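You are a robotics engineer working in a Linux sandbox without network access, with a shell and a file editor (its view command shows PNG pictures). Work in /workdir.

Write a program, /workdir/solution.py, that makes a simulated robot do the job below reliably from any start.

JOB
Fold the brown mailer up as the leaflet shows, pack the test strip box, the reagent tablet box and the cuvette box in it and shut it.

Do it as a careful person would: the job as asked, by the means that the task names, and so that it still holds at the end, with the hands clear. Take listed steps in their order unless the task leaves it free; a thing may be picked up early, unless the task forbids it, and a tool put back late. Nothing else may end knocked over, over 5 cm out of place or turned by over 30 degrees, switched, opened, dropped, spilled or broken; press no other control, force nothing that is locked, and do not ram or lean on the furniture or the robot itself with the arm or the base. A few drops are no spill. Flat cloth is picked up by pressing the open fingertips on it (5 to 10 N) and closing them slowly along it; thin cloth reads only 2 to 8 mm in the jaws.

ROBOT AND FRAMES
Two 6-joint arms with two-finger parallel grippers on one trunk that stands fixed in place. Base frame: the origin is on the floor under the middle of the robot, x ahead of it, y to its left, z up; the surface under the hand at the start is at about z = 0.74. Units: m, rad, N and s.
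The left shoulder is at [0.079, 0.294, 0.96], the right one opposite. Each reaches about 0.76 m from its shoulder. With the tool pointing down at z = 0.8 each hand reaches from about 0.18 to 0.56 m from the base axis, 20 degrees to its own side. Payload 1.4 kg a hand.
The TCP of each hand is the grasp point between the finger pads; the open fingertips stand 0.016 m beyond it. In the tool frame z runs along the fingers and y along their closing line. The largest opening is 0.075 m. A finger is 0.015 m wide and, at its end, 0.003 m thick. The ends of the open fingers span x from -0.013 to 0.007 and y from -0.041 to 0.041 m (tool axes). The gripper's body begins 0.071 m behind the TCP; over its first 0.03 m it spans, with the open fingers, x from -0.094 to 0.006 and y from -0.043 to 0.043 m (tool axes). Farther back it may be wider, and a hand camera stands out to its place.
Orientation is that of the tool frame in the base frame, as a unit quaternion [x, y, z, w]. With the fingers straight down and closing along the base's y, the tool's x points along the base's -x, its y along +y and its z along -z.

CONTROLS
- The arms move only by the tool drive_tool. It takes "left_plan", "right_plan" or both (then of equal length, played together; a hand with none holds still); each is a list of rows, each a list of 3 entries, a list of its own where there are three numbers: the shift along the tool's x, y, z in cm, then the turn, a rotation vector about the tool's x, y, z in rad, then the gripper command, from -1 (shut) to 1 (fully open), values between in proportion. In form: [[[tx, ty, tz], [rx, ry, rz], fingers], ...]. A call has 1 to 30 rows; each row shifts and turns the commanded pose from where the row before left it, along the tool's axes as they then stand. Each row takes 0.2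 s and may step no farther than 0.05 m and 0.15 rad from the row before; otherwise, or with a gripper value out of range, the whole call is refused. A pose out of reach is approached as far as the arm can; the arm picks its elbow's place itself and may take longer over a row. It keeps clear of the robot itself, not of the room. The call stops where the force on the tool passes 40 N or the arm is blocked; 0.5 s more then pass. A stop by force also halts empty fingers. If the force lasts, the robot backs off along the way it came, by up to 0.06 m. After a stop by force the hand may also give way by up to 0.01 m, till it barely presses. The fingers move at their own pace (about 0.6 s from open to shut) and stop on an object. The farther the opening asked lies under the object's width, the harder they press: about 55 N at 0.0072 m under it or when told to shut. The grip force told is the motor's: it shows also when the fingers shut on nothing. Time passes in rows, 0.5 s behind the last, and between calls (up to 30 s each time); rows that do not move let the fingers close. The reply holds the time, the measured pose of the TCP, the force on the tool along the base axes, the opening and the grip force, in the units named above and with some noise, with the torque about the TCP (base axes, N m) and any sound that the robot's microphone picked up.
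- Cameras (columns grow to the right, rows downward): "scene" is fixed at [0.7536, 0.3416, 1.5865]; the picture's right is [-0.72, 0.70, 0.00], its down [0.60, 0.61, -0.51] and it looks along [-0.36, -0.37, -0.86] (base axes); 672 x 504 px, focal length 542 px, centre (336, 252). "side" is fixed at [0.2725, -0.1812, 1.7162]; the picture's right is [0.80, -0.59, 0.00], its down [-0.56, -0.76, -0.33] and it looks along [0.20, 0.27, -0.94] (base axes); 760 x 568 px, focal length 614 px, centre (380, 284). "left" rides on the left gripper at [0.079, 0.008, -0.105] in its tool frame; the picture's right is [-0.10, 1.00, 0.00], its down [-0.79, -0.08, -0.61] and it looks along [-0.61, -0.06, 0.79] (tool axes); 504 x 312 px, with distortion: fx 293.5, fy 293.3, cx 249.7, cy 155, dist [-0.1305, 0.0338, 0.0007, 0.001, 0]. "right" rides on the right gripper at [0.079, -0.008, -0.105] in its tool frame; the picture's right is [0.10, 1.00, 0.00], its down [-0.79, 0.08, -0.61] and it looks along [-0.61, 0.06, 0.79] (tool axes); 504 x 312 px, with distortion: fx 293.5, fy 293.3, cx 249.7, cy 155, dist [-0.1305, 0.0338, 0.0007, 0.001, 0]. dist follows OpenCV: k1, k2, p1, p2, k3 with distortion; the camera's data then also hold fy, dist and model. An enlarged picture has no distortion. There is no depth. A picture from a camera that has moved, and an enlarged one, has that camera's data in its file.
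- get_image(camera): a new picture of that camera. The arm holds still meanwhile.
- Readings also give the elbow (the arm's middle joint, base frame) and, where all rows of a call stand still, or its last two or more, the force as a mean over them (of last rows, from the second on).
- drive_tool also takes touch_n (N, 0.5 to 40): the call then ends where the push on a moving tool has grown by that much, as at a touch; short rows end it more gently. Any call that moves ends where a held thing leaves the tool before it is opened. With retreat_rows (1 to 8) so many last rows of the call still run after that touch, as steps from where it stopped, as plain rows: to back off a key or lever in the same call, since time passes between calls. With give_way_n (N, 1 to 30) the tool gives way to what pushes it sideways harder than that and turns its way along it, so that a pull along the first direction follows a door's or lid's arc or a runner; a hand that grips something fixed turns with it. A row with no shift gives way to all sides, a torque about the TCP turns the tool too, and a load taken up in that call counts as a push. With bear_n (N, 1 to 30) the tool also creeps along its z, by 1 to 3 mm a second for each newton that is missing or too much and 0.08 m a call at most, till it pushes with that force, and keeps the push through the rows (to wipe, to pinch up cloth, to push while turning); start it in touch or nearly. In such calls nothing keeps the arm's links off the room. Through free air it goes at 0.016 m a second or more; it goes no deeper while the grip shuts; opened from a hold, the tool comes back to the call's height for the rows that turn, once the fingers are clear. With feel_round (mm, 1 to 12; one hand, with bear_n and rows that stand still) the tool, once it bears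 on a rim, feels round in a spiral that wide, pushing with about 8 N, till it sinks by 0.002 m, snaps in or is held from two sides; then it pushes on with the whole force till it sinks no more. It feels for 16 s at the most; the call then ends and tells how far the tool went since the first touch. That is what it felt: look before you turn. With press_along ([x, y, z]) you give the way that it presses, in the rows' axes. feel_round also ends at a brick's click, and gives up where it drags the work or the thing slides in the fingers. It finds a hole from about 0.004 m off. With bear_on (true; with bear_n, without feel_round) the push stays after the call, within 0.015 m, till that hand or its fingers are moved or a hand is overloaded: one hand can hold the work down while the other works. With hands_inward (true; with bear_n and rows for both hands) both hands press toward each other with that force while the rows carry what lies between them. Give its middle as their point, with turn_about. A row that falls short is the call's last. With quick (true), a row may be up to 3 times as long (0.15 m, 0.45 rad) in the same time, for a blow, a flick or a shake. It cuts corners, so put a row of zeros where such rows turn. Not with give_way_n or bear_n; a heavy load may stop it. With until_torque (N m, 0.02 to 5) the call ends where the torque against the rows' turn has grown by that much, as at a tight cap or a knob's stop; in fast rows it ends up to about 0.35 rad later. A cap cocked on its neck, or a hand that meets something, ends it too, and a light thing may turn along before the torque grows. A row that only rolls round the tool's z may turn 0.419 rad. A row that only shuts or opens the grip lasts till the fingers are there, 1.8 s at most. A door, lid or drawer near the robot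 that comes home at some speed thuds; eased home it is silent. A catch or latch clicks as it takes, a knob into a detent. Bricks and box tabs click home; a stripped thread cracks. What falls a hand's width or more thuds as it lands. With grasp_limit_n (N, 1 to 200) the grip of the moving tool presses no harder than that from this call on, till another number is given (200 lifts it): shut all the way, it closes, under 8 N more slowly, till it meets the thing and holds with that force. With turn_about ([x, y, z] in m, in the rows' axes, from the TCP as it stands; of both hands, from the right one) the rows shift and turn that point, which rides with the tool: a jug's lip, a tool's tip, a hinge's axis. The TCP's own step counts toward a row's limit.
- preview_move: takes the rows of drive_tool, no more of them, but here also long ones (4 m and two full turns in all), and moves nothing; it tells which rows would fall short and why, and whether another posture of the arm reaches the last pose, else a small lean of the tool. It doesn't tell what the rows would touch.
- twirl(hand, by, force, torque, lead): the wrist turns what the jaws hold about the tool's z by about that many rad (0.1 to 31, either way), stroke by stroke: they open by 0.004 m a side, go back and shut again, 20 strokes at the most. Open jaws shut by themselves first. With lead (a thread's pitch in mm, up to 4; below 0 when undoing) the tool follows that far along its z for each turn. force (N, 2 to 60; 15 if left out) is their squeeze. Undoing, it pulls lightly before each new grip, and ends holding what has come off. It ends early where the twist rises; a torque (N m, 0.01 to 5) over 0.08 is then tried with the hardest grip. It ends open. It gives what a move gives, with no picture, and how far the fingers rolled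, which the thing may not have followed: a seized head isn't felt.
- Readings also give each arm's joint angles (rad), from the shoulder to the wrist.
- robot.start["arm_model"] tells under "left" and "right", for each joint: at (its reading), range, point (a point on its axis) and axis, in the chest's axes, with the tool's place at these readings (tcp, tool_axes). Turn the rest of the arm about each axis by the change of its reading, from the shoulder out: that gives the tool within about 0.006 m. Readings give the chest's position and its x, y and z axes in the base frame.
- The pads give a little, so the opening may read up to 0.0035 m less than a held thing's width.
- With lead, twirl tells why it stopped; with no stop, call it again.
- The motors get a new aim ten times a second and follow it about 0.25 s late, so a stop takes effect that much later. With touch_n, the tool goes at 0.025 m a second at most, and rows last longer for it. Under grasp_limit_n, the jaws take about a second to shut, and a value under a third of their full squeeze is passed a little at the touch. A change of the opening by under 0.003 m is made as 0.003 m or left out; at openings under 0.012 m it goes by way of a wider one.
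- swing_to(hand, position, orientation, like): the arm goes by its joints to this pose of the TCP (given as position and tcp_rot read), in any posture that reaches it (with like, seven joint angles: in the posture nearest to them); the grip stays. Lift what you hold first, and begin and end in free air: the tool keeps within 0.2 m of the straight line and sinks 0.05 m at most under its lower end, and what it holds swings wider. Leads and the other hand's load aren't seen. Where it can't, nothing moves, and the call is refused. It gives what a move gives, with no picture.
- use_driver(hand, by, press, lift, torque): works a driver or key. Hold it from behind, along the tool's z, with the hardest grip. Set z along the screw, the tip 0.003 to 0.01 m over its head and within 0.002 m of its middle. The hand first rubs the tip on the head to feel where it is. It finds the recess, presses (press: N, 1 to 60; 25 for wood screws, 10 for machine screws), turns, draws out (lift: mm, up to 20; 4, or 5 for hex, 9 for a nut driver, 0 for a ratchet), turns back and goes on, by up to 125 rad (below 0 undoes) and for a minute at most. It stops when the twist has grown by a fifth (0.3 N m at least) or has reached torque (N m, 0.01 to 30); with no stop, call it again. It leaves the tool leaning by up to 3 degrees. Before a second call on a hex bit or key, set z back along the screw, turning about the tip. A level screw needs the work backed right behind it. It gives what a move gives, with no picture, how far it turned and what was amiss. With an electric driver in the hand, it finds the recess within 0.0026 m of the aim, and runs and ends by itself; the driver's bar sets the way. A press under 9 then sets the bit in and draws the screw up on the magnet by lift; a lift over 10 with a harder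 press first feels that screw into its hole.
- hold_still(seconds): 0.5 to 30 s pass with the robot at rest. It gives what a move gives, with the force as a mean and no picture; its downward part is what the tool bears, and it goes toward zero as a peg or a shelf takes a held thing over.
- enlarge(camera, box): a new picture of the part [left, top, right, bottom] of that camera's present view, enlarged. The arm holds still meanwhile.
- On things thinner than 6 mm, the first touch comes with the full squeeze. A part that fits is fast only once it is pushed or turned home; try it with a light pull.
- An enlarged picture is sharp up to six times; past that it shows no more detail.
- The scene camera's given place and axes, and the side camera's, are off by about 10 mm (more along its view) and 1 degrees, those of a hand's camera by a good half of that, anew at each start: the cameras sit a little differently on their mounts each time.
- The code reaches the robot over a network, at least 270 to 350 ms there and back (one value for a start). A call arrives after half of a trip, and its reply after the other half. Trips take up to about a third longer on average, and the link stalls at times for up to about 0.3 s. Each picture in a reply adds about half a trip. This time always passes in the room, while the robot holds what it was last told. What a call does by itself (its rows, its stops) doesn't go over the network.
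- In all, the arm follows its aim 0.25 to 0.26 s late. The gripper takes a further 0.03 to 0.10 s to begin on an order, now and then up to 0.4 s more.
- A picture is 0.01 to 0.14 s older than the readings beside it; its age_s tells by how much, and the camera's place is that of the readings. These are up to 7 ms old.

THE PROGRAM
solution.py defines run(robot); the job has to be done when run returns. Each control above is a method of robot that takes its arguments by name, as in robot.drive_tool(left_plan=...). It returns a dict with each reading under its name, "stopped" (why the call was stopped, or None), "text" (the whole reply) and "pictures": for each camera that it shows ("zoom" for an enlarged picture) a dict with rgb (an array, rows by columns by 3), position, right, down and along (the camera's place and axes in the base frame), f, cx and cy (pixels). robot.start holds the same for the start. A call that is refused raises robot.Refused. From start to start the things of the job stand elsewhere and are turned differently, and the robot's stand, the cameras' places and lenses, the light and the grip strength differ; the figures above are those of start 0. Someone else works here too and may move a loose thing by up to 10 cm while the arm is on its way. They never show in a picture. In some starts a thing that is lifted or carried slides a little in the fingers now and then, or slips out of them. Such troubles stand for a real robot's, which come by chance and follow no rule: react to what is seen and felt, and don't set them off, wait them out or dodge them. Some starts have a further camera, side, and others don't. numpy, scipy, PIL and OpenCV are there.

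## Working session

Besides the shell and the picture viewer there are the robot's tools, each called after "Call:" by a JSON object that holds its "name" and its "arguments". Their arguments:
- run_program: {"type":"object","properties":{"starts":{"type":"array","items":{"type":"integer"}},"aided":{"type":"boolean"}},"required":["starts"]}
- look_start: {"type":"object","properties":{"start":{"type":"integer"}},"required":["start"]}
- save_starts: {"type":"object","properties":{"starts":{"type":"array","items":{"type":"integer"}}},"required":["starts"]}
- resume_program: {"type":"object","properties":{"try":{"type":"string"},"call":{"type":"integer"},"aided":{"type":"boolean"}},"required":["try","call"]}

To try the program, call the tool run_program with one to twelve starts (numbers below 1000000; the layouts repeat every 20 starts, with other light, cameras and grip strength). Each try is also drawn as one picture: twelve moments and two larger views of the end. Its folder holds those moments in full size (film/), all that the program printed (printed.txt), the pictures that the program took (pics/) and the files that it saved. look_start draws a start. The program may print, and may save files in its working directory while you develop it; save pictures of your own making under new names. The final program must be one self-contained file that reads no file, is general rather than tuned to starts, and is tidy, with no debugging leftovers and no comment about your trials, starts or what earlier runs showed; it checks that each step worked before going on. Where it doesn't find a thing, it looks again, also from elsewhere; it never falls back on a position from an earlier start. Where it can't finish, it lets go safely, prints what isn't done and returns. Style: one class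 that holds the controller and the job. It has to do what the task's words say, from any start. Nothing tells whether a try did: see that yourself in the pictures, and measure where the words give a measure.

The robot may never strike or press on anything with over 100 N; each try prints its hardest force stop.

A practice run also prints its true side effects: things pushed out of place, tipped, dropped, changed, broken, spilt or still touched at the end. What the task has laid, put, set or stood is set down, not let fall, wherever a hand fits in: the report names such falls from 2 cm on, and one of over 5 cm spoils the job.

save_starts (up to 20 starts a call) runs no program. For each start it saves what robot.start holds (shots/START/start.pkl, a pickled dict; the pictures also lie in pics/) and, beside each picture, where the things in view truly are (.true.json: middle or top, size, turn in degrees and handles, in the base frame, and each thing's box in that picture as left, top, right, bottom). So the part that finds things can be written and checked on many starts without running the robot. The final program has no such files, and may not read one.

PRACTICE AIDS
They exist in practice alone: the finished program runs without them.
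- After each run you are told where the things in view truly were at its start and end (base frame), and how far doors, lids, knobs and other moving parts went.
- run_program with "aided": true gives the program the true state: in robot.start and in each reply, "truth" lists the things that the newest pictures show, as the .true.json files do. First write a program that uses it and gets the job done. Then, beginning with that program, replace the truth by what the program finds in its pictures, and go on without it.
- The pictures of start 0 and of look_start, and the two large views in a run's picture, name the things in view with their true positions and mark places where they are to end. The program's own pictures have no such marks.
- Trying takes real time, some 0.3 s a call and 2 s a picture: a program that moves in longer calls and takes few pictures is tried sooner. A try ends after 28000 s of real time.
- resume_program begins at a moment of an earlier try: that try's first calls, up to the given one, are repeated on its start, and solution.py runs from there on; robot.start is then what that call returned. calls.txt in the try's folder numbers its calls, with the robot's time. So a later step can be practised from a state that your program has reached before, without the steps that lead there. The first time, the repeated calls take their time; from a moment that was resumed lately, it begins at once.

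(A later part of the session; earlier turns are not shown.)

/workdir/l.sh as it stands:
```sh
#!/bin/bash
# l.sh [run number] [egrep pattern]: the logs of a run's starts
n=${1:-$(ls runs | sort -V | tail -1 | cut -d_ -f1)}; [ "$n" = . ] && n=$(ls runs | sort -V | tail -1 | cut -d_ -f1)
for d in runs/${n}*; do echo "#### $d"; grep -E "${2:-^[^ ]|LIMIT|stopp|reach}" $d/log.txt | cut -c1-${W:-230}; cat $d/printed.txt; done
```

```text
truly, parts that move: brown mailer left inner wall turns from 90 (shut) to 0 (open) degrees: 0 at the start, 0 to 110 on the way, 98.8 at the end; brown mailer left wall top turns from 90 (shut) to 0 (open) degrees: 0 at the start, 0 to 98 on the way, 80.5 at the end; brown mailer left front ear turns from 90 (shut) to 0 (open) degrees: -0 at the start, -24.6 to 154.1 on the way, 89.5 at the end; brown mailer left outer wall turns from 90 (shut) to 0 (open) degrees: -0 at the start, -0.6 to 90.4 on the way, 89.6 at the end; brown mailer left back ear turns from 90 (shut) to 0 (open) degrees: 0 at the start, -10.4 to 150 on the way, 89.5 at the end; brown mailer front wall turns from 90 (shut) to 0 (open) degrees: 0 at the start, 0 to 145.3 on the way, 89.1 at the end; brown mailer right inner wall turns from 90 (shut) to 0 (open) degrees: 0 at the start, 0 to 103.8 on the way, 98.3 at the end; brown mailer right wall top turns from 90 (shut) to 0 (open) degrees: 0 at the start, 0 to 98 on the way, 80.9 at the end

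start 104: the program ran to its end; ended at 1022 s after 569 calls; force stops 0; side effects: none; picture: runs/083_start104/film.png
truly, at the start (base frame, m): brown mailer middle [0.357, 0.098, 0.741], turned -100.0 degrees; test strip box middle [0.533, 0.332, 0.748], turned -168.0 degrees; brown mailer inside top [0.361, 0.098, 0.743], turned -100.0 degrees; reagent tablet box middle [0.539, 0.43, 0.749], turned -149.0 degrees; cuvette box middle [0.53, -0.212, 0.748], turned 156.0 degrees; brown mailer right front ear middle [0.254, -0.003, 0.741], turned to -0.0 degrees (shut 90.0, open 0.0); brown mailer right outer wall middle [0.334, -0.028, 0.741], turned to -0.0 degrees (shut 90.0, open 0.0); brown mailer right wall top middle [0.328, -0.062, 0.741], turned to 0.0 degrees (shut 90.0, open 0.0); brown mailer left inner wall middle [0.392, 0.291, 0.741], turned to 0.0 degrees (shut 90.0, open 0.0); brown mailer right inner wall middle [0.322, -0.094, 0.741], turned to 0.0 degrees (shut 90.0, open 0.0); brown mailer left wall top middle [0.386, 0.259, 0.741], turned to 0.0 degrees (shut 90.0, open 0.0); brown mailer left front ear middle [0.297, 0.23, 0.741], turned to -0.0 degrees (shut 90.0, open 0.0); brown mailer left outer wall middle [0.38, 0.225, 0.741], turned to -0.0 degrees (shut 90.0, open 0.0); brown mailer right back ear middle [0.417, -0.033, 0.741], turned to 0.0 degrees (shut 90.0, open 0.0); brown mailer front wall middle [0.274, 0.114, 0.741], turned to 0.0 degrees (shut 90.0, open 0.0); brown mailer left back ear middle [0.46, 0.2, 0.741], turned to 0.0 degrees (shut 90.0, open 0.0)
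truly, at the end (base frame, m): brown mailer middle [0.377, 0.008, 0.741], turned -88.0 degrees; test strip box middle [0.381, 0.064, 0.751], turned -89.0 degrees; reagent tablet box middle [0.379, 0.01, 0.752], turned -88.0 degrees; cuvette box middle [0.379, -0.046, 0.751], turned 93.0 degrees; brown mailer left wall top middle [0.373, 0.103, 0.803], turned to 81.1 degrees (shut 90.0, open 0.0); brown mailer right wall top middle [0.381, -0.087, 0.803], turned to 80.8 degrees (shut 90.0, open 0.0); brown mailer right front ear middle [0.35, -0.088, 0.771], turned to 89.5 degrees (shut 90.0, open 0.0); brown mailer left front ear middle [0.343, 0.102, 0.771], turned to 89.5 degrees (shut 90.0, open 0.0); brown mailer left outer wall middle [0.373, 0.107, 0.772], turned to 89.6 degrees (shut 90.0, open 0.0); brown mailer right outer wall middle [0.381, -0.09, 0.772], turned to 89.6 degrees (shut 90.0, open 0.0); brown mailer left inner wall middle [0.373, 0.1, 0.774], turned to 98.1 degrees (shut 90.0, open 0.0); brown mailer left lid wing middle [0.374, 0.096, 0.778], turned to 89.0 degrees (shut 90.0, open 0.0); brown mailer right inner wall middle [0.381, -0.083, 0.774], turned to 98.4 degrees (shut 90.0, open 0.0); brown mailer right lid wing middle [0.381, -0.078, 0.778], turned to 92.9 degrees (shut 90.0, open 0.0); brown mailer left back ear middle [0.403, 0.104, 0.77], turned to 89.5 degrees (shut 90.0, open 0.0); brown mailer lid middle [0.377, 0.008, 0.8], turned to 91.0 degrees (shut 90.0, open 0.0)
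truly, parts that move: brown mailer right front ear turns from 90 (shut) to 0 (open) degrees: -0 at the start, -27.6 to 152.4 on the way, 89.5 at the end; brown mailer right outer wall turns from 90 (shut) to 0 (open) degrees: -0 at the start, -0.1 to 90.4 on the way, 89.6 at the end; brown mailer right wall top turns from 90 (shut) to 0 (open) degrees: 0 at the start, 0 to 98.1 on the way, 80.8 at the end; brown mailer left inner wall turns from 90 (shut) to 0 (open) degrees: 0 at the start, 0 to 109.6 on the way, 98.1 at the end; brown mailer right inner wall turns from 90 (shut) to 0 (open) degrees: 0 at the start, 0 to 110.2 on the way, 98.4 at the end; brown mailer left wall top turns from 90 (shut) to 0 (open) degrees: 0 at the start, 0 to 97.7 on the way, 81.1 at the end; brown mailer left front ear turns from 90 (shut) to 0 (open) degrees: -0 at the start, -27.6 to 153.4 on the way, 89.5 at the end; brown mailer left outer wall turns from 90 (shut) to 0 (open) degrees: -0 at the start, -0.1 to 90.4 on the way, 89.6 at the end

start 105: the program ran to its end; ended at 1155 s after 618 calls; force stops 2, the hardest at 44 N; side effects: none; picture: runs/083_start105/film.png
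truly, at the start (base frame, m): brown mailer middle [0.328, -0.034, 0.741], turned -90.0 degrees; test strip box middle [0.346, 0.345, 0.748], turned 127.0 degrees; brown mailer inside top [0.332, -0.034, 0.743], turned -90.0 degrees; reagent tablet box middle [0.554, 0.22, 0.749], turned 117.0 degrees; cuvette box middle [0.563, -0.28, 0.748], turned -83.0 degrees; brown mailer right outer wall middle [0.327, -0.163, 0.741], turned to -0.0 degrees (shut 90.0, open 0.0); brown mailer right front ear middle [0.244, -0.153, 0.741], turned to -0.0 degrees (shut 90.0, open 0.0); brown mailer right wall top middle [0.327, -0.197, 0.741], turned to 0.0 degrees (shut 90.0, open 0.0); brown mailer right back ear middle [0.411, -0.153, 0.741], turned to 0.0 degrees (shut 90.0, open 0.0); brown mailer front wall middle [0.244, -0.034, 0.741], turned to -0.0 degrees (shut 90.0, open 0.0); brown mailer right inner wall middle [0.327, -0.231, 0.741], turned to 0.0 degrees (shut 90.0, open 0.0); brown mailer back wall middle [0.412, -0.035, 0.741], turned to -0.0 degrees (shut 90.0, open 0.0); brown mailer left wall top middle [0.328, 0.128, 0.741], turned to 0.0 degrees (shut 90.0, open 0.0); brown mailer left inner wall middle [0.328, 0.162, 0.741], turned to 0.0 degrees (shut 90.0, open 0.0); brown mailer left outer wall middle [0.328, 0.095, 0.741], turned to -0.0 degrees (shut 90.0, open 0.0); brown mailer left front ear middle [0.245, 0.085, 0.741], turned to -0.0 degrees (shut 90.0, open 0.0)
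truly, at the end (base frame, m): brown mailer middle [0.4, 0.004, 0.741], turned -90.0 degrees; brown mailer inside top [0.404, 0.004, 0.743], turned -90.0 degrees; reagent tablet box middle [0.402, 0.006, 0.752], turned 90.0 degrees; cuvette box middle [0.402, -0.05, 0.751], turned -90.0 degrees; brown mailer left wall top middle [0.399, 0.1, 0.803], turned to 81.1 degrees (shut 90.0, open 0.0); brown mailer right wall top middle [0.4, -0.091, 0.803], turned to 80.7 degrees (shut 90.0, open 0.0); brown mailer left front ear middle [0.369, 0.099, 0.771], turned to 89.5 degrees (shut 90.0, open 0.0); brown mailer left outer wall middle [0.399, 0.103, 0.772], turned to 89.6 degrees (shut 90.0, open 0.0); brown mailer right front ear middle [0.37, -0.091, 0.771], turned to 89.5 degrees (shut 90.0, open 0.0); brown mailer right outer wall middle [0.4, -0.094, 0.772], turned to 89.6 degrees (shut 90.0, open 0.0); brown mailer left lid wing middle [0.4, 0.092, 0.779], turned to 89.0 degrees (shut 90.0, open 0.0); brown mailer left inner wall middle [0.399, 0.096, 0.774], turned to 98.1 degrees (shut 90.0, open 0.0); brown mailer right inner wall middle [0.4, -0.087, 0.774], turned to 98.5 degrees (shut 90.0, open 0.0); brown mailer right lid wing middle [0.401, -0.082, 0.779], turned to 92.3 degrees (shut 90.0, open 0.0); brown mailer left back ear middle [0.429, 0.1, 0.77], turned to 89.5 degrees (shut 90.0, open 0.0); brown mailer lid middle [0.4, 0.004, 0.801], turned to 90.3 degrees (shut 90.0, open 0.0)
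truly, parts that move: brown mailer right outer wall turns from 90 (shut) to 0 (open) degrees: -0 at the start, -0.1 to 90.4 on the way, 89.6 at the end; brown mailer right front ear turns from 90 (shut) to 0 (open) degrees: -0 at the start, -27.9 to 150.9 on the way, 89.5 at the end; brown mailer right wall top turns from 90 (shut) to 0 (open) degrees: 0 at the start, 0 to 98.2 on the way, 80.7 at the end; brown mailer right back ear turns from 90 (shut) to 0 (open) degrees: 0 at the start, -28.2 to 146.5 on the way, 89.5 at the end; brown mailer front wall turns from 90 (shut) to 0 (open) degrees: -0 at the start, -0.1 to 147 on the way, 89.1 at the end; brown mailer right inner wall turns from 90 (shut) to 0 (open) degrees: 0 at the start, 0 to 107 on the way, 98.5 at the end; brown mailer back wall turns from 90 (shut) to 0 (open) degrees: -0 at the start, -0 to 148.4 on the way, 91.2 at the end; brown mailer left wall top turns from 90 (shut) to 0 (open) degrees: 0 at the start, 0 to 98 on the way, 81.1 at the end

start 108: the program ran to its end; ended at 1159 s after 604 calls; force stops 0; side effects: none; picture: runs/083_start108/film.png
truly, at the start (base frame, m): brown mailer middle [0.304, 0.031, 0.741], turned -95.0 degrees; test strip box middle [0.247, 0.391, 0.748], turned -85.0 degrees; brown mailer inside top [0.308, 0.031, 0.743], turned -95.0 degrees; reagent tablet box middle [0.548, 0.32, 0.749], turned 169.0 degrees; cuvette box middle [0.213, -0.333, 0.748], turned 149.0 degrees; brown mailer right outer wall middle [0.293, -0.098, 0.741], turned to -0.0 degrees (shut 90.0, open 0.0); brown mailer right back ear middle [0.377, -0.095, 0.741], turned to 0.0 degrees (shut 90.0, open 0.0); brown mailer right wall top middle [0.29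, -0.131, 0.741], turned to 0.0 degrees (shut 90.0, open 0.0); brown mailer right inner wall middle [0.287, -0.164, 0.741], turned to 0.0 degrees (shut 90.0, open 0.0); brown mailer right front ear middle [0.211, -0.08, 0.741], turned to -0.0 degrees (shut 90.0, open 0.0); brown mailer back wall middle [0.389, 0.023, 0.741], turned to -0.0 degrees (shut 90.0, open 0.0); brown mailer left inner wall middle [0.322, 0.226, 0.741], turned to 0.0 degrees (shut 90.0, open 0.0); brown mailer left wall top middle [0.319, 0.193, 0.741], turned to 0.0 degrees (shut 90.0, open 0.0); brown mailer right lid wing middle [0.462, -0.093, 0.741], turned to 0.0 degrees (shut 90.0, open 0.0); brown mailer left outer wall middle [0.316, 0.159, 0.741], turned to -0.0 degrees (shut 90.0, open 0.0); brown mailer front wall middle [0.221, 0.038, 0.741], turned to 0.0 degrees (shut 90.0, open 0.0)
truly, at the end (base frame, m): brown mailer middle [0.379, 0.007, 0.741], turned -88.0 degrees; test strip box middle [0.381, 0.062, 0.751], turned -91.0 degrees; reagent tablet box middle [0.384, 0.007, 0.752], turned 91.0 degrees; cuvette box middle [0.381, -0.049, 0.751], turned 91.0 degrees; brown mailer left wall top middle [0.376, 0.102, 0.803], turned to 80.8 degrees (shut 90.0, open 0.0); brown mailer right wall top middle [0.381, -0.088, 0.803], turned to 80.4 degrees (shut 90.0, open 0.0); brown mailer left front ear middle [0.346, 0.101, 0.771], turned to 89.5 degrees (shut 90.0, open 0.0); brown mailer left outer wall middle [0.376, 0.105, 0.772], turned to 89.6 degrees (shut 90.0, open 0.0); brown mailer right front ear middle [0.351, -0.089, 0.771], turned to 89.5 degrees (shut 90.0, open 0.0); brown mailer right outer wall middle [0.381, -0.092, 0.772], turned to 89.6 degrees (shut 90.0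, open 0.0); brown mailer left inner wall middle [0.376, 0.098, 0.774], turned to 98.4 degrees (shut 90.0, open 0.0); brown mailer left lid wing middle [0.377, 0.093, 0.778], turned to 91.2 degrees (shut 90.0, open 0.0); brown mailer right inner wall middle [0.381, -0.084, 0.774], turned to 98.9 degrees (shut 90.0, open 0.0); brown mailer right lid wing middle [0.382, -0.079, 0.778], turned to 91.8 degrees (shut 90.0, open 0.0); brown mailer left back ear middle [0.406, 0.103, 0.77], turned to 89.5 degrees (shut 90.0, open 0.0); brown mailer lid middle [0.379, 0.007, 0.8], turned to 91.0 degrees (shut 90.0, open 0.0)
truly, parts that move: brown mailer right outer wall turns from 90 (shut) to 0 (open) degrees: -0 at the start, -0.1 to 90.4 on the way, 89.6 at the end; brown mailer right back ear turns from 90 (shut) to 0 (open) degrees: 0 at the start, -27.4 to 145.3 on the way, 89.5 at the end; brown mailer right wall top turns from 90 (shut) to 0 (open) degrees: 0 at the start, 0 to 98 on the way, 80.4 at the end; brown mailer right inner wall turns from 90 (shut) to 0 (open) degrees: 0 at the start, 0 to 109.9 on the way, 98.9 at the end; brown mailer right front ear turns from 90 (shut) to 0 (open) degrees: -0 at the start, -26.4 to 152.7 on the way, 89.5 at the end; brown mailer back wall turns from 90 (shut) to 0 (open) degrees: -0 at the start, -0 to 147.7 on the way, 91.3 at the end; brown mailer left inner wall turns from 90 (shut) to 0 (open) degrees: 0 at the start, 0 to 109.8 on the way, 98.4 at the end; brown mailer left wall top turns from 90 (shut) to 0 (open) degrees: 0 at the start, 0 to 97.8 on the way, 80.8 at the end

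start 111: the program ran to its end; ended at 1176 s after 630 calls; force stops 0; side effects: none; picture: runs/083_start111/film.png
truly, at the start (base frame, m): brown mailer middle [0.418, -0.091, 0.741], turned -89.0 degrees; test strip box middle [0.448, 0.309, 0.748], turned -9.0 degrees; brown mailer inside top [0.422, -0.091, 0.743], turned -89.0 degrees; reagent tablet box middle [0.318, 0.213, 0.749], turned 28.0 degrees; cuvette box middle [0.583, -0.319, 0.748], turned -175.0 degrees; brown mailer front wall middle [0.333, -0.094, 0.741], turned to 0.0 degrees (shut 90.0, open 0.0); brown mailer left inner wall middle [0.413, 0.105, 0.741], turned to 0.0 degrees (shut 90.0, open 0.0); brown mailer right front ear middle [0.337, -0.212, 0.741], turned to -0.0 degrees (shut 90.0, open 0.0); brown mailer left front ear middle [0.332, 0.025, 0.741], turned to -0.0 degrees (shut 90.0, open 0.0); brown mailer left wall top middle [0.414, 0.071, 0.741], turned to 0.0 degrees (shut 90.0, open 0.0); brown mailer left outer wall middle [0.414, 0.038, 0.741], turned to -0.0 degrees (shut 90.0, open 0.0); brown mailer right outer wall middle [0.421, -0.22, 0.741], turned to -0.0 degrees (shut 90.0, open 0.0); brown mailer right wall top middle [0.422, -0.254, 0.741], turned to 0.0 degrees (shut 90.0, open 0.0); brown mailer right inner wall middle [0.422, -0.288, 0.741], turned to 0.0 degrees (shut 90.0, open 0.0); brown mailer left back ear middle [0.498, 0.029, 0.741], turned to 0.0 degrees (shut 90.0, open 0.0); brown mailer back wall middle [0.502, -0.089, 0.741], turned to -0.0 degrees (shut 90.0, open 0.0)
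truly, at the end (base frame, m): brown mailer middle [0.381, -0.002, 0.741], turned -94.0 degrees; test strip box middle [0.388, 0.052, 0.751], turned -95.0 degrees; brown mailer inside top [0.385, -0.002, 0.743], turned -94.0 degrees; reagent tablet box middle [0.386, -0.001, 0.752], turned 84.0 degrees; cuvette box middle [0.379, -0.058, 0.751], turned -94.0 degrees; brown mailer left wall top middle [0.388, 0.093, 0.803], turned to 81.6 degrees (shut 90.0, open 0.0); brown mailer right wall top middle [0.375, -0.097, 0.803], turned to 81.3 degrees (shut 90.0, open 0.0); brown mailer left front ear middle [0.357, 0.095, 0.771], turned to 89.5 degrees (shut 90.0, open 0.0); brown mailer right front ear middle [0.344, -0.095, 0.771], turned to 89.5 degrees (shut 90.0, open 0.0); brown mailer left outer wall middle [0.388, 0.097, 0.772], turned to 89.6 degrees (shut 90.0, open 0.0); brown mailer right outer wall middle [0.375, -0.1, 0.772], turned to 89.6 degrees (shut 90.0, open 0.0); brown mailer left inner wall middle [0.387, 0.09, 0.774], turned to 97.7 degrees (shut 90.0, open 0.0); brown mailer left lid wing middle [0.388, 0.085, 0.778], turned to 89.0 degrees (shut 90.0, open 0.0); brown mailer right inner wall middle [0.375, -0.093, 0.774], turned to 98.0 degrees (shut 90.0, open 0.0); brown mailer right lid wing middle [0.376, -0.088, 0.778], turned to 90.4 degrees (shut 90.0, open 0.0); brown mailer left back ear middle [0.417, 0.091, 0.77], turned to 89.5 degrees (shut 90.0, open 0.0)
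truly, parts that move: brown mailer front wall turns from 90 (shut) to 0 (open) degrees: 0 at the start, 0 to 147.3 on the way, 89.2 at the end; brown mailer left inner wall turns from 90 (shut) to 0 (open) degrees: 0 at the start, 0 to 109.9 on the way, 97.7 at the end; brown mailer right front ear turns from 90 (shut) to 0 (open) degrees: -0 at the start, -29 to 149.8 on the way, 89.5 at the end; brown mailer left front ear turns from 90 (shut) to 0 (open) degrees: -0 at the start, -29 to 150.4 on the way, 89.5 at the end; brown mailer left wall top turns from 90 (shut) to 0 (open) degrees: 0 at the start, 0 to 97.3 on the way, 81.6 at the end; brown mailer left outer wall turns from 90 (shut) to 0 (open) degrees: -0 at the start, -0 to 90.4 on the way, 89.6 at the end; brown mailer right outer wall turns from 90 (shut) to 0 (open) degrees: -0 at the start, -0.1 to 90.4 on the way, 89.6 at the end; brown mailer right wall top turns from 90 (shut) to 0 (open) degrees: 0 at the start, 0 to 98 on the way, 81.3 at the end

start 115: the program ran to its end; ended at 1110 s after 607 calls; force stops 0; side effects: none; picture: runs/083_start115/film.png
truly, at the start (base frame, m): brown mailer middle [0.272, 0.086, 0.741], turned -124.0 degrees; test strip box middle [0.287, 0.38, 0.748], turned -94.0 degrees; brown mailer inside top [0.275, 0.084, 0.743], turned -124.0 degrees; reagent tablet box middle [0.487, 0.203, 0.749], turned -46.0 degrees; cuvette box middle [0.376, -0.17, 0.748], turned 18.0 degrees; brown mailer right back ear middle [0.275, -0.059, 0.741], turned to 0.0 degrees (shut 90.0, open 0.0); brown mailer right outer wall middle [0.2, -0.021, 0.741], turned to -0.0 degrees (shut 90.0, open 0.0); brown mailer back wall middle [0.342,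 0.039, 0.741], turned to -0.0 degrees (shut 90.0, open 0.0); brown mailer right wall top middle [0.182, -0.049, 0.741], turned to 0.0 degrees (shut 90.0, open 0.0); brown mailer right lid wing middle [0.351, -0.098, 0.741], turned to 0.0 degrees (shut 90.0, open 0.0); brown mailer left front ear middle [0.268, 0.231, 0.741], turned to -0.0 degrees (shut 90.0, open 0.0); brown mailer right inner wall middle [0.163, -0.077, 0.741], turned to 0.0 degrees (shut 90.0, open 0.0); brown mailer left wall top middle [0.362, 0.222, 0.741], turned to 0.0 degrees (shut 90.0, open 0.0); brown mailer left outer wall middle [0.343, 0.194, 0.741], turned to -0.0 degrees (shut 90.0, open 0.0); brown mailer left inner wall middle [0.38, 0.25, 0.741], turned to 0.0 degrees (shut 90.0, open 0.0); brown mailer lid middle [0.411, -0.006, 0.741], turned to -0.0 degrees (shut 90.0, open 0.0)
truly, at the end (base frame, m): brown mailer middle [0.372, 0.012, 0.741], turned -88.0 degrees; test strip box middle [0.375, 0.071, 0.751], turned -88.0 degrees; reagent tablet box middle [0.38, 0.015, 0.752], turned -90.0 degrees; cuvette box middle [0.375, -0.039, 0.751], turned 91.0 degrees; brown mailer right wall top middle [0.375, -0.084, 0.803], turned to 81.3 degrees (shut 90.0, open 0.0); brown mailer left wall top middle [0.369, 0.107, 0.803], turned to 80.7 degrees (shut 90.0, open 0.0); brown mailer left front ear middle [0.339, 0.106, 0.771], turned to 89.5 degrees (shut 90.0, open 0.0); brown mailer left outer wall middle [0.369, 0.11, 0.772], turned to 89.6 degrees (shut 90.0, open 0.0); brown mailer right outer wall middle [0.375, -0.087, 0.772], turned to 89.6 degrees (shut 90.0, open 0.0); brown mailer left inner wall middle [0.37, 0.103, 0.774], turned to 98.6 degrees (shut 90.0, open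 0.0); brown mailer right inner wall middle [0.374, -0.08, 0.774], turned to 97.9 degrees (shut 90.0, open 0.0); brown mailer left lid wing middle [0.371, 0.099, 0.778], turned to 89.2 degrees (shut 90.0, open 0.0); brown mailer right lid wing middle [0.375, -0.074, 0.778], turned to 93.7 degrees (shut 90.0, open 0.0); brown mailer left back ear middle [0.399, 0.108, 0.77], turned to 89.5 degrees (shut 90.0, open 0.0); brown mailer right back ear middle [0.404, -0.083, 0.77], turned to 89.5 degrees (shut 90.0, open 0.0); brown mailer lid middle [0.372, 0.012, 0.8], turned to 91.3 degrees (shut 90.0, open 0.0)
truly, parts that move: brown mailer right back ear turns from 90 (shut) to 0 (open) degrees: 0 at the start, -27.8 to 151.3 on the way, 89.5 at the end; brown mailer right outer wall turns from 90 (shut) to 0 (open) degrees: -0 at the start, -0.1 to 90.4 on the way, 89.6 at the end; brown mailer back wall turns from 90 (shut) to 0 (open) degrees: -0 at the start, -0 to 148.3 on the way, 91.2 at the end; brown mailer right wall top turns from 90 (shut) to 0 (open) degrees: 0 at the start, 0 to 98 on the way, 81.3 at the end; brown mailer right lid wing turns from 90 (shut) to 0 (open) degrees: 0 at the start, 0 to 159.4 on the way, 93.7 at the end; brown mailer left front ear turns from 90 (shut) to 0 (open) degrees: -0 at the start, -31.1 to 152.3 on the way, 89.5 at the end; brown mailer right inner wall turns from 90 (shut) to 0 (open) degrees: 0 at the start, 0 to 109.2 on the way, 97.9 at the end; brown mailer left wall top turns from 90 (shut) to 0 (open) degrees: 0 at the start, 0 to 97.7 on the way, 80.7 at the end

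start 102: the program ran to its end; ended at 1108 s after 604 calls; force stops 0; side effects: none; picture: runs/083_start102/film.png
truly, at the start (base frame, m): brown mailer middle [0.39, 0.005, 0.741], turned -73.0 degrees; test strip box middle [0.538, 0.283, 0.748], turned 91.0 degrees; brown mailer inside top [0.394, 0.006, 0.743], turned -73.0 degrees; reagent tablet box middle [0.669, 0.327, 0.749], turned -153.0 degrees; cuvette box middle [0.362, -0.331, 0.748], turned -63.0 degrees; brown mailer right front ear middle [0.346, -0.133, 0.741], turned to -0.0 degrees (shut 90.0, open 0.0); brown mailer front wall middle [0.31, -0.02, 0.741], turned to -0.0 degrees (shut 90.0, open 0.0); brown mailer right outer wall middle [0.429, -0.118, 0.741], turned to -0.0 degrees (shut 90.0, open 0.0); brown mailer right wall top middle [0.439, -0.151, 0.741], turned to 0.0 degrees (shut 90.0, open 0.0); brown mailer right inner wall middle [0.448, -0.183, 0.741], turned to 0.0 degrees (shut 90.0, open 0.0); brown mailer right back ear middle [0.505, -0.084, 0.741], turned to 0.0 degrees (shut 90.0, open 0.0); brown mailer left front ear middle [0.276, 0.094, 0.741], turned to -0.0 degrees (shut 90.0, open 0.0); brown mailer back wall middle [0.471, 0.03, 0.741], turned to -0.0 degrees (shut 90.0, open 0.0); brown mailer left outer wall middle [0.352, 0.128, 0.741], turned to -0.0 degrees (shut 90.0, open 0.0); brown mailer left wall top middle [0.342, 0.16, 0.741], turned to 0.0 degrees (shut 90.0, open 0.0); brown mailer left back ear middle [0.435, 0.143, 0.741], turned to 0.0 degrees (shut 90.0, open 0.0)
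truly, at the end (base frame, m): brown mailer middle [0.382, 0.006, 0.741], turned -90.0 degrees; test strip box middle [0.386, 0.063, 0.751], turned 91.0 degrees; brown mailer inside top [0.386, 0.006, 0.743], turned -90.0 degrees; reagent tablet box middle [0.385, 0.008, 0.752], turned -91.0 degrees; cuvette box middle [0.378, -0.049, 0.751], turned -92.0 degrees; brown mailer right wall top middle [0.382, -0.09, 0.803], turned to 81.4 degrees (shut 90.0, open 0.0); brown mailer left wall top middle [0.382, 0.101, 0.803], turned to 81.6 degrees (shut 90.0, open 0.0); brown mailer left front ear middle [0.351, 0.101, 0.771], turned to 89.5 degrees (shut 90.0, open 0.0); brown mailer right outer wall middle [0.382, -0.093, 0.772], turned to 89.6 degrees (shut 90.0, open 0.0); brown mailer left outer wall middle [0.382, 0.104, 0.772], turned to 89.6 degrees (shut 90.0, open 0.0); brown mailer right inner wall middle [0.382, -0.086, 0.774], turned to 97.8 degrees (shut 90.0, open 0.0); brown mailer right lid wing middle [0.383, -0.081, 0.778], turned to 89.8 degrees (shut 90.0, open 0.0); brown mailer left inner wall middle [0.382, 0.097, 0.774], turned to 97.7 degrees (shut 90.0, open 0.0); brown mailer left lid wing middle [0.383, 0.093, 0.778], turned to 89.1 degrees (shut 90.0, open 0.0); brown mailer right back ear middle [0.412, -0.089, 0.77], turned to 89.5 degrees (shut 90.0, open 0.0); brown mailer left back ear middle [0.411, 0.101, 0.77], turned to 89.5 degrees (shut 90.0, open 0.0)
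truly, parts that move: brown mailer right front ear turns from 90 (shut) to 0 (open) degrees: -0 at the start, -27.9 to 154.9 on the way, 89.5 at the end; brown mailer front wall turns from 90 (shut) to 0 (open) degrees: -0 at the start, -0 to 146.9 on the way, 89.2 at the end; brown mailer right outer wall turns from 90 (shut) to 0 (open) degrees: -0 at the start, -0.1 to 90.4 on the way, 89.6 at the end; brown mailer right wall top turns from 90 (shut) to 0 (open) degrees: 0 at the start, 0 to 98.2 on the way, 81.4 at the end; brown mailer right inner wall turns from 90 (shut) to 0 (open) degrees: 0 at the start, 0 to 106.5 on the way, 97.8 at the end; brown mailer right back ear turns from 90 (shut) to 0 (open) degrees: 0 at the start, -27.8 to 146.7 on the way, 89.5 at the end; brown mailer left front ear turns from 90 (shut) to 0 (open) degrees: -0 at the start, -27.9 to 154.9 on the way, 89.5 at the end; brown mailer back wall turns from 90 (shut) to 0 (open) degrees: -0 at the start, -0 to 148.2 on the way, 91.2 at the end

start 70: the program ran to its end; ended at 1064 s after 559 calls; force stops 0; side effects: none; picture: runs/083_start70/film.png
truly, at the start (base frame, m): brown mailer middle [0.353, 0.018, 0.741], turned -55.0 degrees; test strip box middle [0.402, 0.495, 0.748], turned 142.0 degrees; brown mailer inside top [0.356, 0.02, 0.743], turned -55.0 degrees; reagent tablet box middle [0.535, 0.368, 0.749], turned -17.0 degrees; cuvette box middle [0.565, -0.22, 0.748], turned -134.0 degrees; brown mailer front wall middle [0.284, -0.03, 0.741], turned to 0.0 degrees (shut 90.0, open 0.0); brown mailer right front ear middle [0.352, -0.127, 0.741], turned to -0.0 degrees (shut 90.0, open 0.0); brown mailer left front ear middle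 [0.217, 0.068, 0.741], turned to -0.0 degrees (shut 90.0, open 0.0); brown mailer right outer wall middle [0.426, -0.088, 0.741], turned to -0.0 degrees (shut 90.0, open 0.0); brown mailer left outer wall middle [0.279, 0.124, 0.741], turned to -0.0 degrees (shut 90.0, open 0.0); brown mailer right wall top middle [0.446, -0.116, 0.741], turned to 0.0 degrees (shut 90.0, open 0.0); brown mailer left wall top middle [0.26, 0.152, 0.741], turned to 0.0 degrees (shut 90.0, open 0.0); brown mailer left inner wall middle [0.241, 0.179, 0.741], turned to 0.0 degrees (shut 90.0, open 0.0); brown mailer back wall middle [0.422, 0.066, 0.741], turned to -0.0 degrees (shut 90.0, open 0.0); brown mailer left back ear middle [0.354, 0.163, 0.741], turned to 0.0 degrees (shut 90.0, open 0.0); brown mailer right inner wall middle [0.465, -0.143, 0.741], turned to 0.0 degrees (shut 90.0, open 0.0)
truly, at the end (base frame, m): brown mailer middle [0.394, 0.003, 0.741], turned -92.0 degrees; test strip box middle [0.4, 0.059, 0.751], turned 87.0 degrees; reagent tablet box middle [0.399, 0.005, 0.752], turned -92.0 degrees; cuvette box middle [0.395, -0.052, 0.751], turned -93.0 degrees; brown mailer left wall top middle [0.397, 0.098, 0.803], turned to 81.1 degrees (shut 90.0, open 0.0); brown mailer right wall top middle [0.391, -0.092, 0.803], turned to 81.2 degrees (shut 90.0, open 0.0); brown mailer left front ear middle [0.366, 0.099, 0.771], turned to 89.5 degrees (shut 90.0, open 0.0); brown mailer left outer wall middle [0.397, 0.101, 0.772], turned to 89.6 degrees (shut 90.0, open 0.0); brown mailer right outer wall middle [0.391, -0.096, 0.772], turned to 89.6 degrees (shut 90.0, open 0.0); brown mailer left inner wall middle [0.397, 0.094, 0.774], turned to 98.1 degrees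 (shut 90.0, open 0.0); brown mailer left lid wing middle [0.397, 0.089, 0.778], turned to 91.5 degrees (shut 90.0, open 0.0); brown mailer right inner wall middle [0.391, -0.089, 0.774], turned to 98.0 degrees (shut 90.0, open 0.0); brown mailer right lid wing middle [0.392, -0.083, 0.778], turned to 92.9 degrees (shut 90.0, open 0.0); brown mailer left back ear middle [0.426, 0.097, 0.77], turned to 89.5 degrees (shut 90.0, open 0.0); brown mailer right back ear middle [0.42, -0.093, 0.77], turned to 89.5 degrees (shut 90.0, open 0.0); brown mailer lid middle [0.394, 0.003, 0.801], turned to 90.5 degrees (shut 90.0, open 0.0)
truly, parts that move: brown mailer front wall turns from 90 (shut) to 0 (open) degrees: 0 at the start, 0 to 147 on the way, 89.1 at the end; brown mailer right front ear turns from 90 (shut) to 0 (open) degrees: -0 at the start, -27.9 to 150.9 on the way, 89.5 at the end; brown mailer left front ear turns from 90 (shut) to 0 (open) degrees: -0 at the start, -27.9 to 152.2 on the way, 89.5 at the end; brown mailer right outer wall turns from 90 (shut) to 0 (open) degrees: -0 at the start, -0.1 to 90.4 on the way, 89.6 at the end; brown mailer left outer wall turns from 90 (shut) to 0 (open) degrees: -0 at the start, -0.3 to 90.4 on the way, 89.6 at the end; brown mailer right wall top turns from 90 (shut) to 0 (open) degrees: 0 at the start, 0 to 98.2 on the way, 81.2 at the end; brown mailer left wall top turns from 90 (shut) to 0 (open) degrees: 0 at the start, 0 to 97.9 on the way, 81.1 at the end; brown mailer left inner wall turns from 90 (shut) to 0 (open) degrees: 0 at the start, 0 to 110.2 on the way, 98.1 at the end

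start 76: the program ran to its end; ended at 1106 s after 607 calls; force stops 0; side effects: none; picture: runs/083_start76/film.png
truly, at the start (base frame, m): brown mailer middle [0.356, 0.009, 0.741], turned -85.0 degrees; test strip box middle [0.516, 0.378, 0.748], turned 173.0 degrees; brown mailer inside top [0.36, 0.009, 0.743], turned -85.0 degrees; reagent tablet box middle [0.301, 0.295, 0.749], turned -110.0 degrees; cuvette box middle [0.278, -0.244, 0.748], turned -64.0 degrees; brown mailer right outer wall middle [0.367, -0.119, 0.741], turned to -0.0 degrees (shut 90.0, open 0.0); brown mailer right front ear middle [0.284, -0.117, 0.741], turned to -0.0 degrees (shut 90.0, open 0.0); brown mailer right wall top middle [0.37, -0.153, 0.741], turned to 0.0 degrees (shut 90.0, open 0.0); brown mailer right inner wall middle [0.373, -0.186, 0.741], turned to 0.0 degrees (shut 90.0, open 0.0); brown mailer front wall middle [0.272, 0.001, 0.741], turned to 0.0 degrees (shut 90.0, open 0.0); brown mailer left inner wall middle [0.338, 0.204, 0.741], turned to 0.0 degrees (shut 90.0, open 0.0); brown mailer right back ear middle [0.449, -0.102, 0.741], turned to 0.0 degrees (shut 90.0, open 0.0); brown mailer left wall top middle [0.341, 0.171, 0.741], turned to 0.0 degrees (shut 90.0, open 0.0); brown mailer left outer wall middle [0.344, 0.138, 0.741], turned to -0.0 degrees (shut 90.0, open 0.0); brown mailer back wall middle [0.44, 0.017, 0.741], turned to -0.0 degrees (shut 90.0, open 0.0); brown mailer left front ear middle [0.262, 0.12, 0.741], turned to -0.0 degrees (shut 90.0, open 0.0)
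truly, at the end (base frame, m): brown mailer middle [0.385, 0.005, 0.741], turned -89.0 degrees; test strip box middle [0.391, 0.061, 0.751], turned 89.0 degrees; brown mailer inside top [0.389, 0.005, 0.743], turned -89.0 degrees; reagent tablet box middle [0.393, 0.006, 0.752], turned -91.0 degrees; cuvette box middle [0.382, -0.05, 0.751], turned -90.0 degrees; brown mailer right wall top middle [0.386, -0.091, 0.803], turned to 81.2 degrees (shut 90.0, open 0.0); brown mailer left wall top middle [0.384, 0.1, 0.803], turned to 80.5 degrees (shut 90.0, open 0.0); brown mailer right front ear middle [0.356, -0.091, 0.771], turned to 89.5 degrees (shut 90.0, open 0.0); brown mailer right outer wall middle [0.386, -0.094, 0.772], turned to 89.6 degrees (shut 90.0, open 0.0); brown mailer right lid wing middle [0.386, -0.082, 0.781], turned to 90.2 degrees (shut 90.0, open 0.0); brown mailer left front ear middle [0.354, 0.099, 0.771], turned to 89.5 degrees (shut 90.0, open 0.0); brown mailer right inner wall middle [0.386, -0.087, 0.774], turned to 98.0 degrees (shut 90.0, open 0.0); brown mailer left outer wall middle [0.384, 0.103, 0.772], turned to 89.6 degrees (shut 90.0, open 0.0); brown mailer left lid wing middle [0.384, 0.092, 0.781], turned to 88.9 degrees (shut 90.0, open 0.0); brown mailer left inner wall middle [0.384, 0.096, 0.774], turned to 98.8 degrees (shut 90.0, open 0.0); brown mailer right back ear middle [0.416, -0.09, 0.77], turned to 89.5 degrees (shut 90.0, open 0.0)
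truly, parts that move: brown mailer right outer wall turns from 90 (shut) to 0 (open) degrees: -0 at the start, -0.1 to 90.4 on the way, 89.6 at the end; brown mailer right front ear turns from 90 (shut) to 0 (open) degrees: -0 at the start, -27.9 to 151.9 on the way, 89.5 at the end; brown mailer right wall top turns from 90 (shut) to 0 (open) degrees: 0 at the start, 0 to 97.9 on the way, 81.2 at the end; brown mailer right inner wall turns from 90 (shut) to 0 (open) degrees: 0 at the start, 0 to 106.8 on the way, 98 at the end; brown mailer front wall turns from 90 (shut) to 0 (open) degrees: 0 at the start, 0 to 146.7 on the way, 89.2 at the end; brown mailer left inner wall turns from 90 (shut) to 0 (open) degrees: 0 at the start, 0 to 110 on the way, 98.8 at the end; brown mailer right back ear turns from 90 (shut) to 0 (open) degrees: 0 at the start, -27.6 to 145.6 on the way, 89.5 at the end; brown mailer left wall top turns from 90 (shut) to 0 (open) degrees: 0 at the start, 0 to 97.6 on the way, 80.5 at the end

start 119: the program ran to its end; ended at 1103 s after 588 calls; force stops 0; side effects: none; picture: runs/083_start119/film.png
truly, at the start (base frame, m): brown mailer middle [0.284, -0.008, 0.741], turned -101.0 degrees; test strip box middle [0.465, 0.225, 0.748], turned 109.0 degrees; brown mailer inside top [0.288, -0.008, 0.743], turned -101.0 degrees; reagent tablet box middle [0.216, 0.263, 0.749], turned -5.0 degrees; cuvette box middle [0.356, -0.413, 0.748], turned -119.0 degrees; brown mailer right back ear middle [0.342, -0.14, 0.741], turned to 0.0 degrees (shut 90.0, open 0.0); brown mailer right outer wall middle [0.259, -0.134, 0.741], turned to -0.0 degrees (shut 90.0, open 0.0); brown mailer back wall middle [0.367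, -0.024, 0.741], turned to -0.0 degrees (shut 90.0, open 0.0); brown mailer right wall top middle [0.252, -0.167, 0.741], turned to 0.0 degrees (shut 90.0, open 0.0); brown mailer left inner wall middle [0.323, 0.185, 0.741], turned to 0.0 degrees (shut 90.0, open 0.0); brown mailer left wall top middle [0.316, 0.152, 0.741], turned to 0.0 degrees (shut 90.0, open 0.0); brown mailer right lid wing middle [0.427, -0.148, 0.741], turned to 0.0 degrees (shut 90.0, open 0.0); brown mailer right inner wall middle [0.246, -0.2, 0.741], turned to 0.0 degrees (shut 90.0, open 0.0); brown mailer left outer wall middle [0.31, 0.119, 0.741], turned to -0.0 degrees (shut 90.0, open 0.0); brown mailer right front ear middle [0.179, -0.108, 0.741], turned to -0.0 degrees (shut 90.0, open 0.0); brown mailer lid middle [0.448, -0.04, 0.741], turned to -0.0 degrees (shut 90.0, open 0.0)
truly, at the end (base frame, m): brown mailer middle [0.388, 0.013, 0.741], turned -88.0 degrees; test strip box middle [0.393, 0.066, 0.751], turned 91.0 degrees; brown mailer inside top [0.392, 0.013, 0.743], turned -88.0 degrees; reagent tablet box middle [0.393, 0.012, 0.752], turned -89.0 degrees; cuvette box middle [0.391, -0.043, 0.751], turned -89.0 degrees; brown mailer right wall top middle [0.391, -0.082, 0.803], turned to 80.2 degrees (shut 90.0, open 0.0); brown mailer left wall top middle [0.386, 0.108, 0.803], turned to 80.8 degrees (shut 90.0, open 0.0); brown mailer right front ear middle [0.36, -0.083, 0.771], turned to 89.5 degrees (shut 90.0, open 0.0); brown mailer left front ear middle [0.355, 0.107, 0.771], turned to 89.5 degrees (shut 90.0, open 0.0); brown mailer right outer wall middle [0.391, -0.086, 0.772], turned to 89.6 degrees (shut 90.0, open 0.0); brown mailer left outer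 wall middle [0.386, 0.111, 0.772], turned to 89.6 degrees (shut 90.0, open 0.0); brown mailer right inner wall middle [0.391, -0.079, 0.774], turned to 99.0 degrees (shut 90.0, open 0.0); brown mailer left inner wall middle [0.386, 0.104, 0.774], turned to 98.4 degrees (shut 90.0, open 0.0); brown mailer left lid wing middle [0.387, 0.1, 0.778], turned to 89.7 degrees (shut 90.0, open 0.0); brown mailer right lid wing middle [0.391, -0.073, 0.778], turned to 93.0 degrees (shut 90.0, open 0.0); brown mailer left back ear middle [0.415, 0.109, 0.77], turned to 89.5 degrees (shut 90.0, open 0.0)
truly, parts that move: brown mailer right back ear turns from 90 (shut) to 0 (open) degrees: 0 at the start, -27.8 to 146.3 on the way, 89.5 at the end; brown mailer right outer wall turns from 90 (shut) to 0 (open) degrees: -0 at the start, -0.1 to 90.4 on the way, 89.6 at the end; brown mailer back wall turns from 90 (shut) to 0 (open) degrees: -0 at the start, -0 to 148.3 on the way, 91.2 at the end; brown mailer right wall top turns from 90 (shut) to 0 (open) degrees: 0 at the start, 0 to 98 on the way, 80.2 at the end; brown mailer left inner wall turns from 90 (shut) to 0 (open) degrees: 0 at the start, 0 to 109.5 on the way, 98.4 at the end; brown mailer left wall top turns from 90 (shut) to 0 (open) degrees: 0 at the start, 0 to 98.2 on the way, 80.8 at the end; brown mailer right lid wing turns from 90 (shut) to 0 (open) degrees: 0 at the start, 0 to 158.2 on the way, 93 at the end; brown mailer right inner wall turns from 90 (shut) to 0 (open) degrees: 0 at the start, 0 to 106.9 on the way, 99 at the end
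```

```bash
cd /workdir; W=150 ./l.sh . '^(X|E|C|== end)'
```

```text
#### runs/083_start100
C cost 1.9 shots 12 coarse [390.  30. -16.] -> [373.   38.1 -17.9] bias [-8.   3.1  0.1]
X let_go Interrupted('the cuvette box was missed')
== end: call 630 t 1137 real 3116
E test strip box [  3.4  54.8 176.9] 0.751 0
E reagent tablet box [  3.2  -0.2 178.9] 0.752 0
E cuvette box [ -0.  -56.3  -1.1] 0.751 0
#### runs/083_start101
C cost 2.4 shots 12 coarse [288. 114.   8.] -> [280.8 125.8   8.8] bias [1.8 1.8 0.8]
X let_go Interrupted('the cuvette box was missed')
== end: call 580 t 1069 real 3114
E test strip box [   5.7   56.2 -180.1] 0.751 0
E reagent tablet box [   2.9    0.1 -180.1] 0.752 0
E cuvette box [ -0.6 -53.8  -0.1] 0.751 0
#### runs/083_start102
C cost 1.8 shots 12 coarse [396.   6.  16.] -> [391.4   0.6  16.6] bias [ 1.4 -4.4 -0.4]
== end: call 604 t 1108 real 3290
E test strip box [   3.9   56.5 -178.9] 0.751 0
E reagent tablet box [ 3.4  1.5 -0.9] 0.752 0
E cuvette box [ -3.2 -55.6  -1.9] 0.751 0
#### runs/083_start103
C cost 2.6 shots 12 coarse [378.  24.  -8.] -> [377.7  26.8  -9.3] bias [-14.3  -5.2  -0.3]
X let_go Slipped('stopped in row 1 (left hand): the held thing left the tool; the commanded pose is now the measured one')
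X let_go Interrupted('stopped in row 2 (left hand): the force on the tool passed its limit at 40 N (the readings are from after the stop); the command
== end: call 616 t 1102 real 3142
E test strip box [  5.1  54.9 177.9] 0.751 0
E reagent tablet box [  4.2  -0.4 178.9] 0.752 0
E cuvette box [  0.2 -54.8 178.9] 0.751 0
#### runs/083_start104
C cost 1.8 shots 12 coarse [354. 102.  -8.] -> [356.7  99.6 -10.4] bias [-0.3  1.6 -0.4]
== end: call 569 t 1022 real 3008
E test strip box [ 5.7 56.8 -1.6] 0.751 0
E reagent tablet box [ 1.6  2.9 -0.6] 0.752 0
E cuvette box [  -0.5  -53.1 -179.6] 0.751 0
#### runs/083_start105
C cost 1.7 shots 12 coarse [330. -48.   0.] -> [329.8 -33.8  -0.1] bias [ 1.8  0.2 -0.1]
X let_go Interrupted('the back wall slipped from the finger')
X let_go Interrupted('stopped in row 2 (left hand): the force on the tool passed its limit at 44 N (the readings are from after the stop); the command
X let_go Interrupted('stopped in row 2 (right hand): the force on the tool passed its limit at 40 N (the readings are from after the stop); the comman
X let_go Interrupted('the reagent tablet box was missed')
== end: call 618 t 1155 real 3321
E test strip box [   3.8   54.8 -180.5] 0.751 0
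E reagent tablet box [   1.4    0.9 -180.5] 0.752 0
E cuvette box [  0.9 -55.1  -0.5] 0.751 0
#### runs/083_start108
C cost 1.9 shots 12 coarse [294.  30.  -4.] -> [304.1  33.4  -4.8] bias [0.1 2.4 0.2]
X let_go Interrupted('the test strip box was missed')
== end: call 604 t 1159 real 3400
E test strip box [ 3.5 55.  -2.6] 0.751 0
E reagent tablet box [   4.7   -0.1 -180.6] 0.752 0
E cuvette box [  -0.2  -55.9 -180.6] 0.751 0
#### runs/083_start111
C cost 1.7 shots 12 coarse [408. -90.   0.] -> [418.4 -85.1   2. ] bias [0.4 5.9 1. ]
== end: call 630 t 1176 real 3814
E test strip box [ 3.4 53.3 -0.7] 0.751 0
E reagent tablet box [  4.4   0.2 178.3] 0.752 0
E cuvette box [  0.7 -57.1   0.3] 0.751 0
#### runs/083_start115
C cost 1.6 shots 12 coarse [276.  72. -32.] -> [274.1  85.3 -33.7] bias [ 2.1 -0.7  0.3]
== end: call 607 t 1110 real 3124
E test strip box [ 3.8 60.3  1. ] 0.751 0
E reagent tablet box [ 7.5  4.2 -1. ] 0.752 0
E cuvette box [   1.2  -49.6 -180. ] 0.751 0
#### runs/083_start119
C cost 1.4 shots 12 coarse [282. -12. -12.] -> [283.9  -9.4 -11.6] bias [-0.1 -1.4 -0.6]
== end: call 588 t 1103 real 3253
E test strip box [   5.9   54.2 -180.8] 0.751 0
E reagent tablet box [ 4.7  0.3 -0.8] 0.752 0
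E cuvette box [  1.5 -54.7  -0.8] 0.751 0
#### runs/083_start70
C cost 2.1 shots 12 coarse [372.  36.  28.] -> [356.1  17.6  34.6] bias [ 3.1 -0.4 -0.4]
== end: call 559 t 1063 real 3180
E test strip box [  3.6  55.4 178.5] 0.751 0
E reagent tablet box [ 4.5  1.4 -0.5] 0.752 0
E cuvette box [  2.5 -55.7  -1.5] 0.751 0
#### runs/083_start76
C cost 2.0 shots 12 coarse [366.  12.   8.] -> [349.2  10.2   5.1] bias [-6.8  1.2  0.1]
== end: call 607 t 1106 real 3132
E test strip box [  5.6  55.8 178.5] 0.751 0
E reagent tablet box [ 7.   0.8 -1.5] 0.752 0
E cuvette box [ -4.5 -55.1  -0.5] 0.751 0
```

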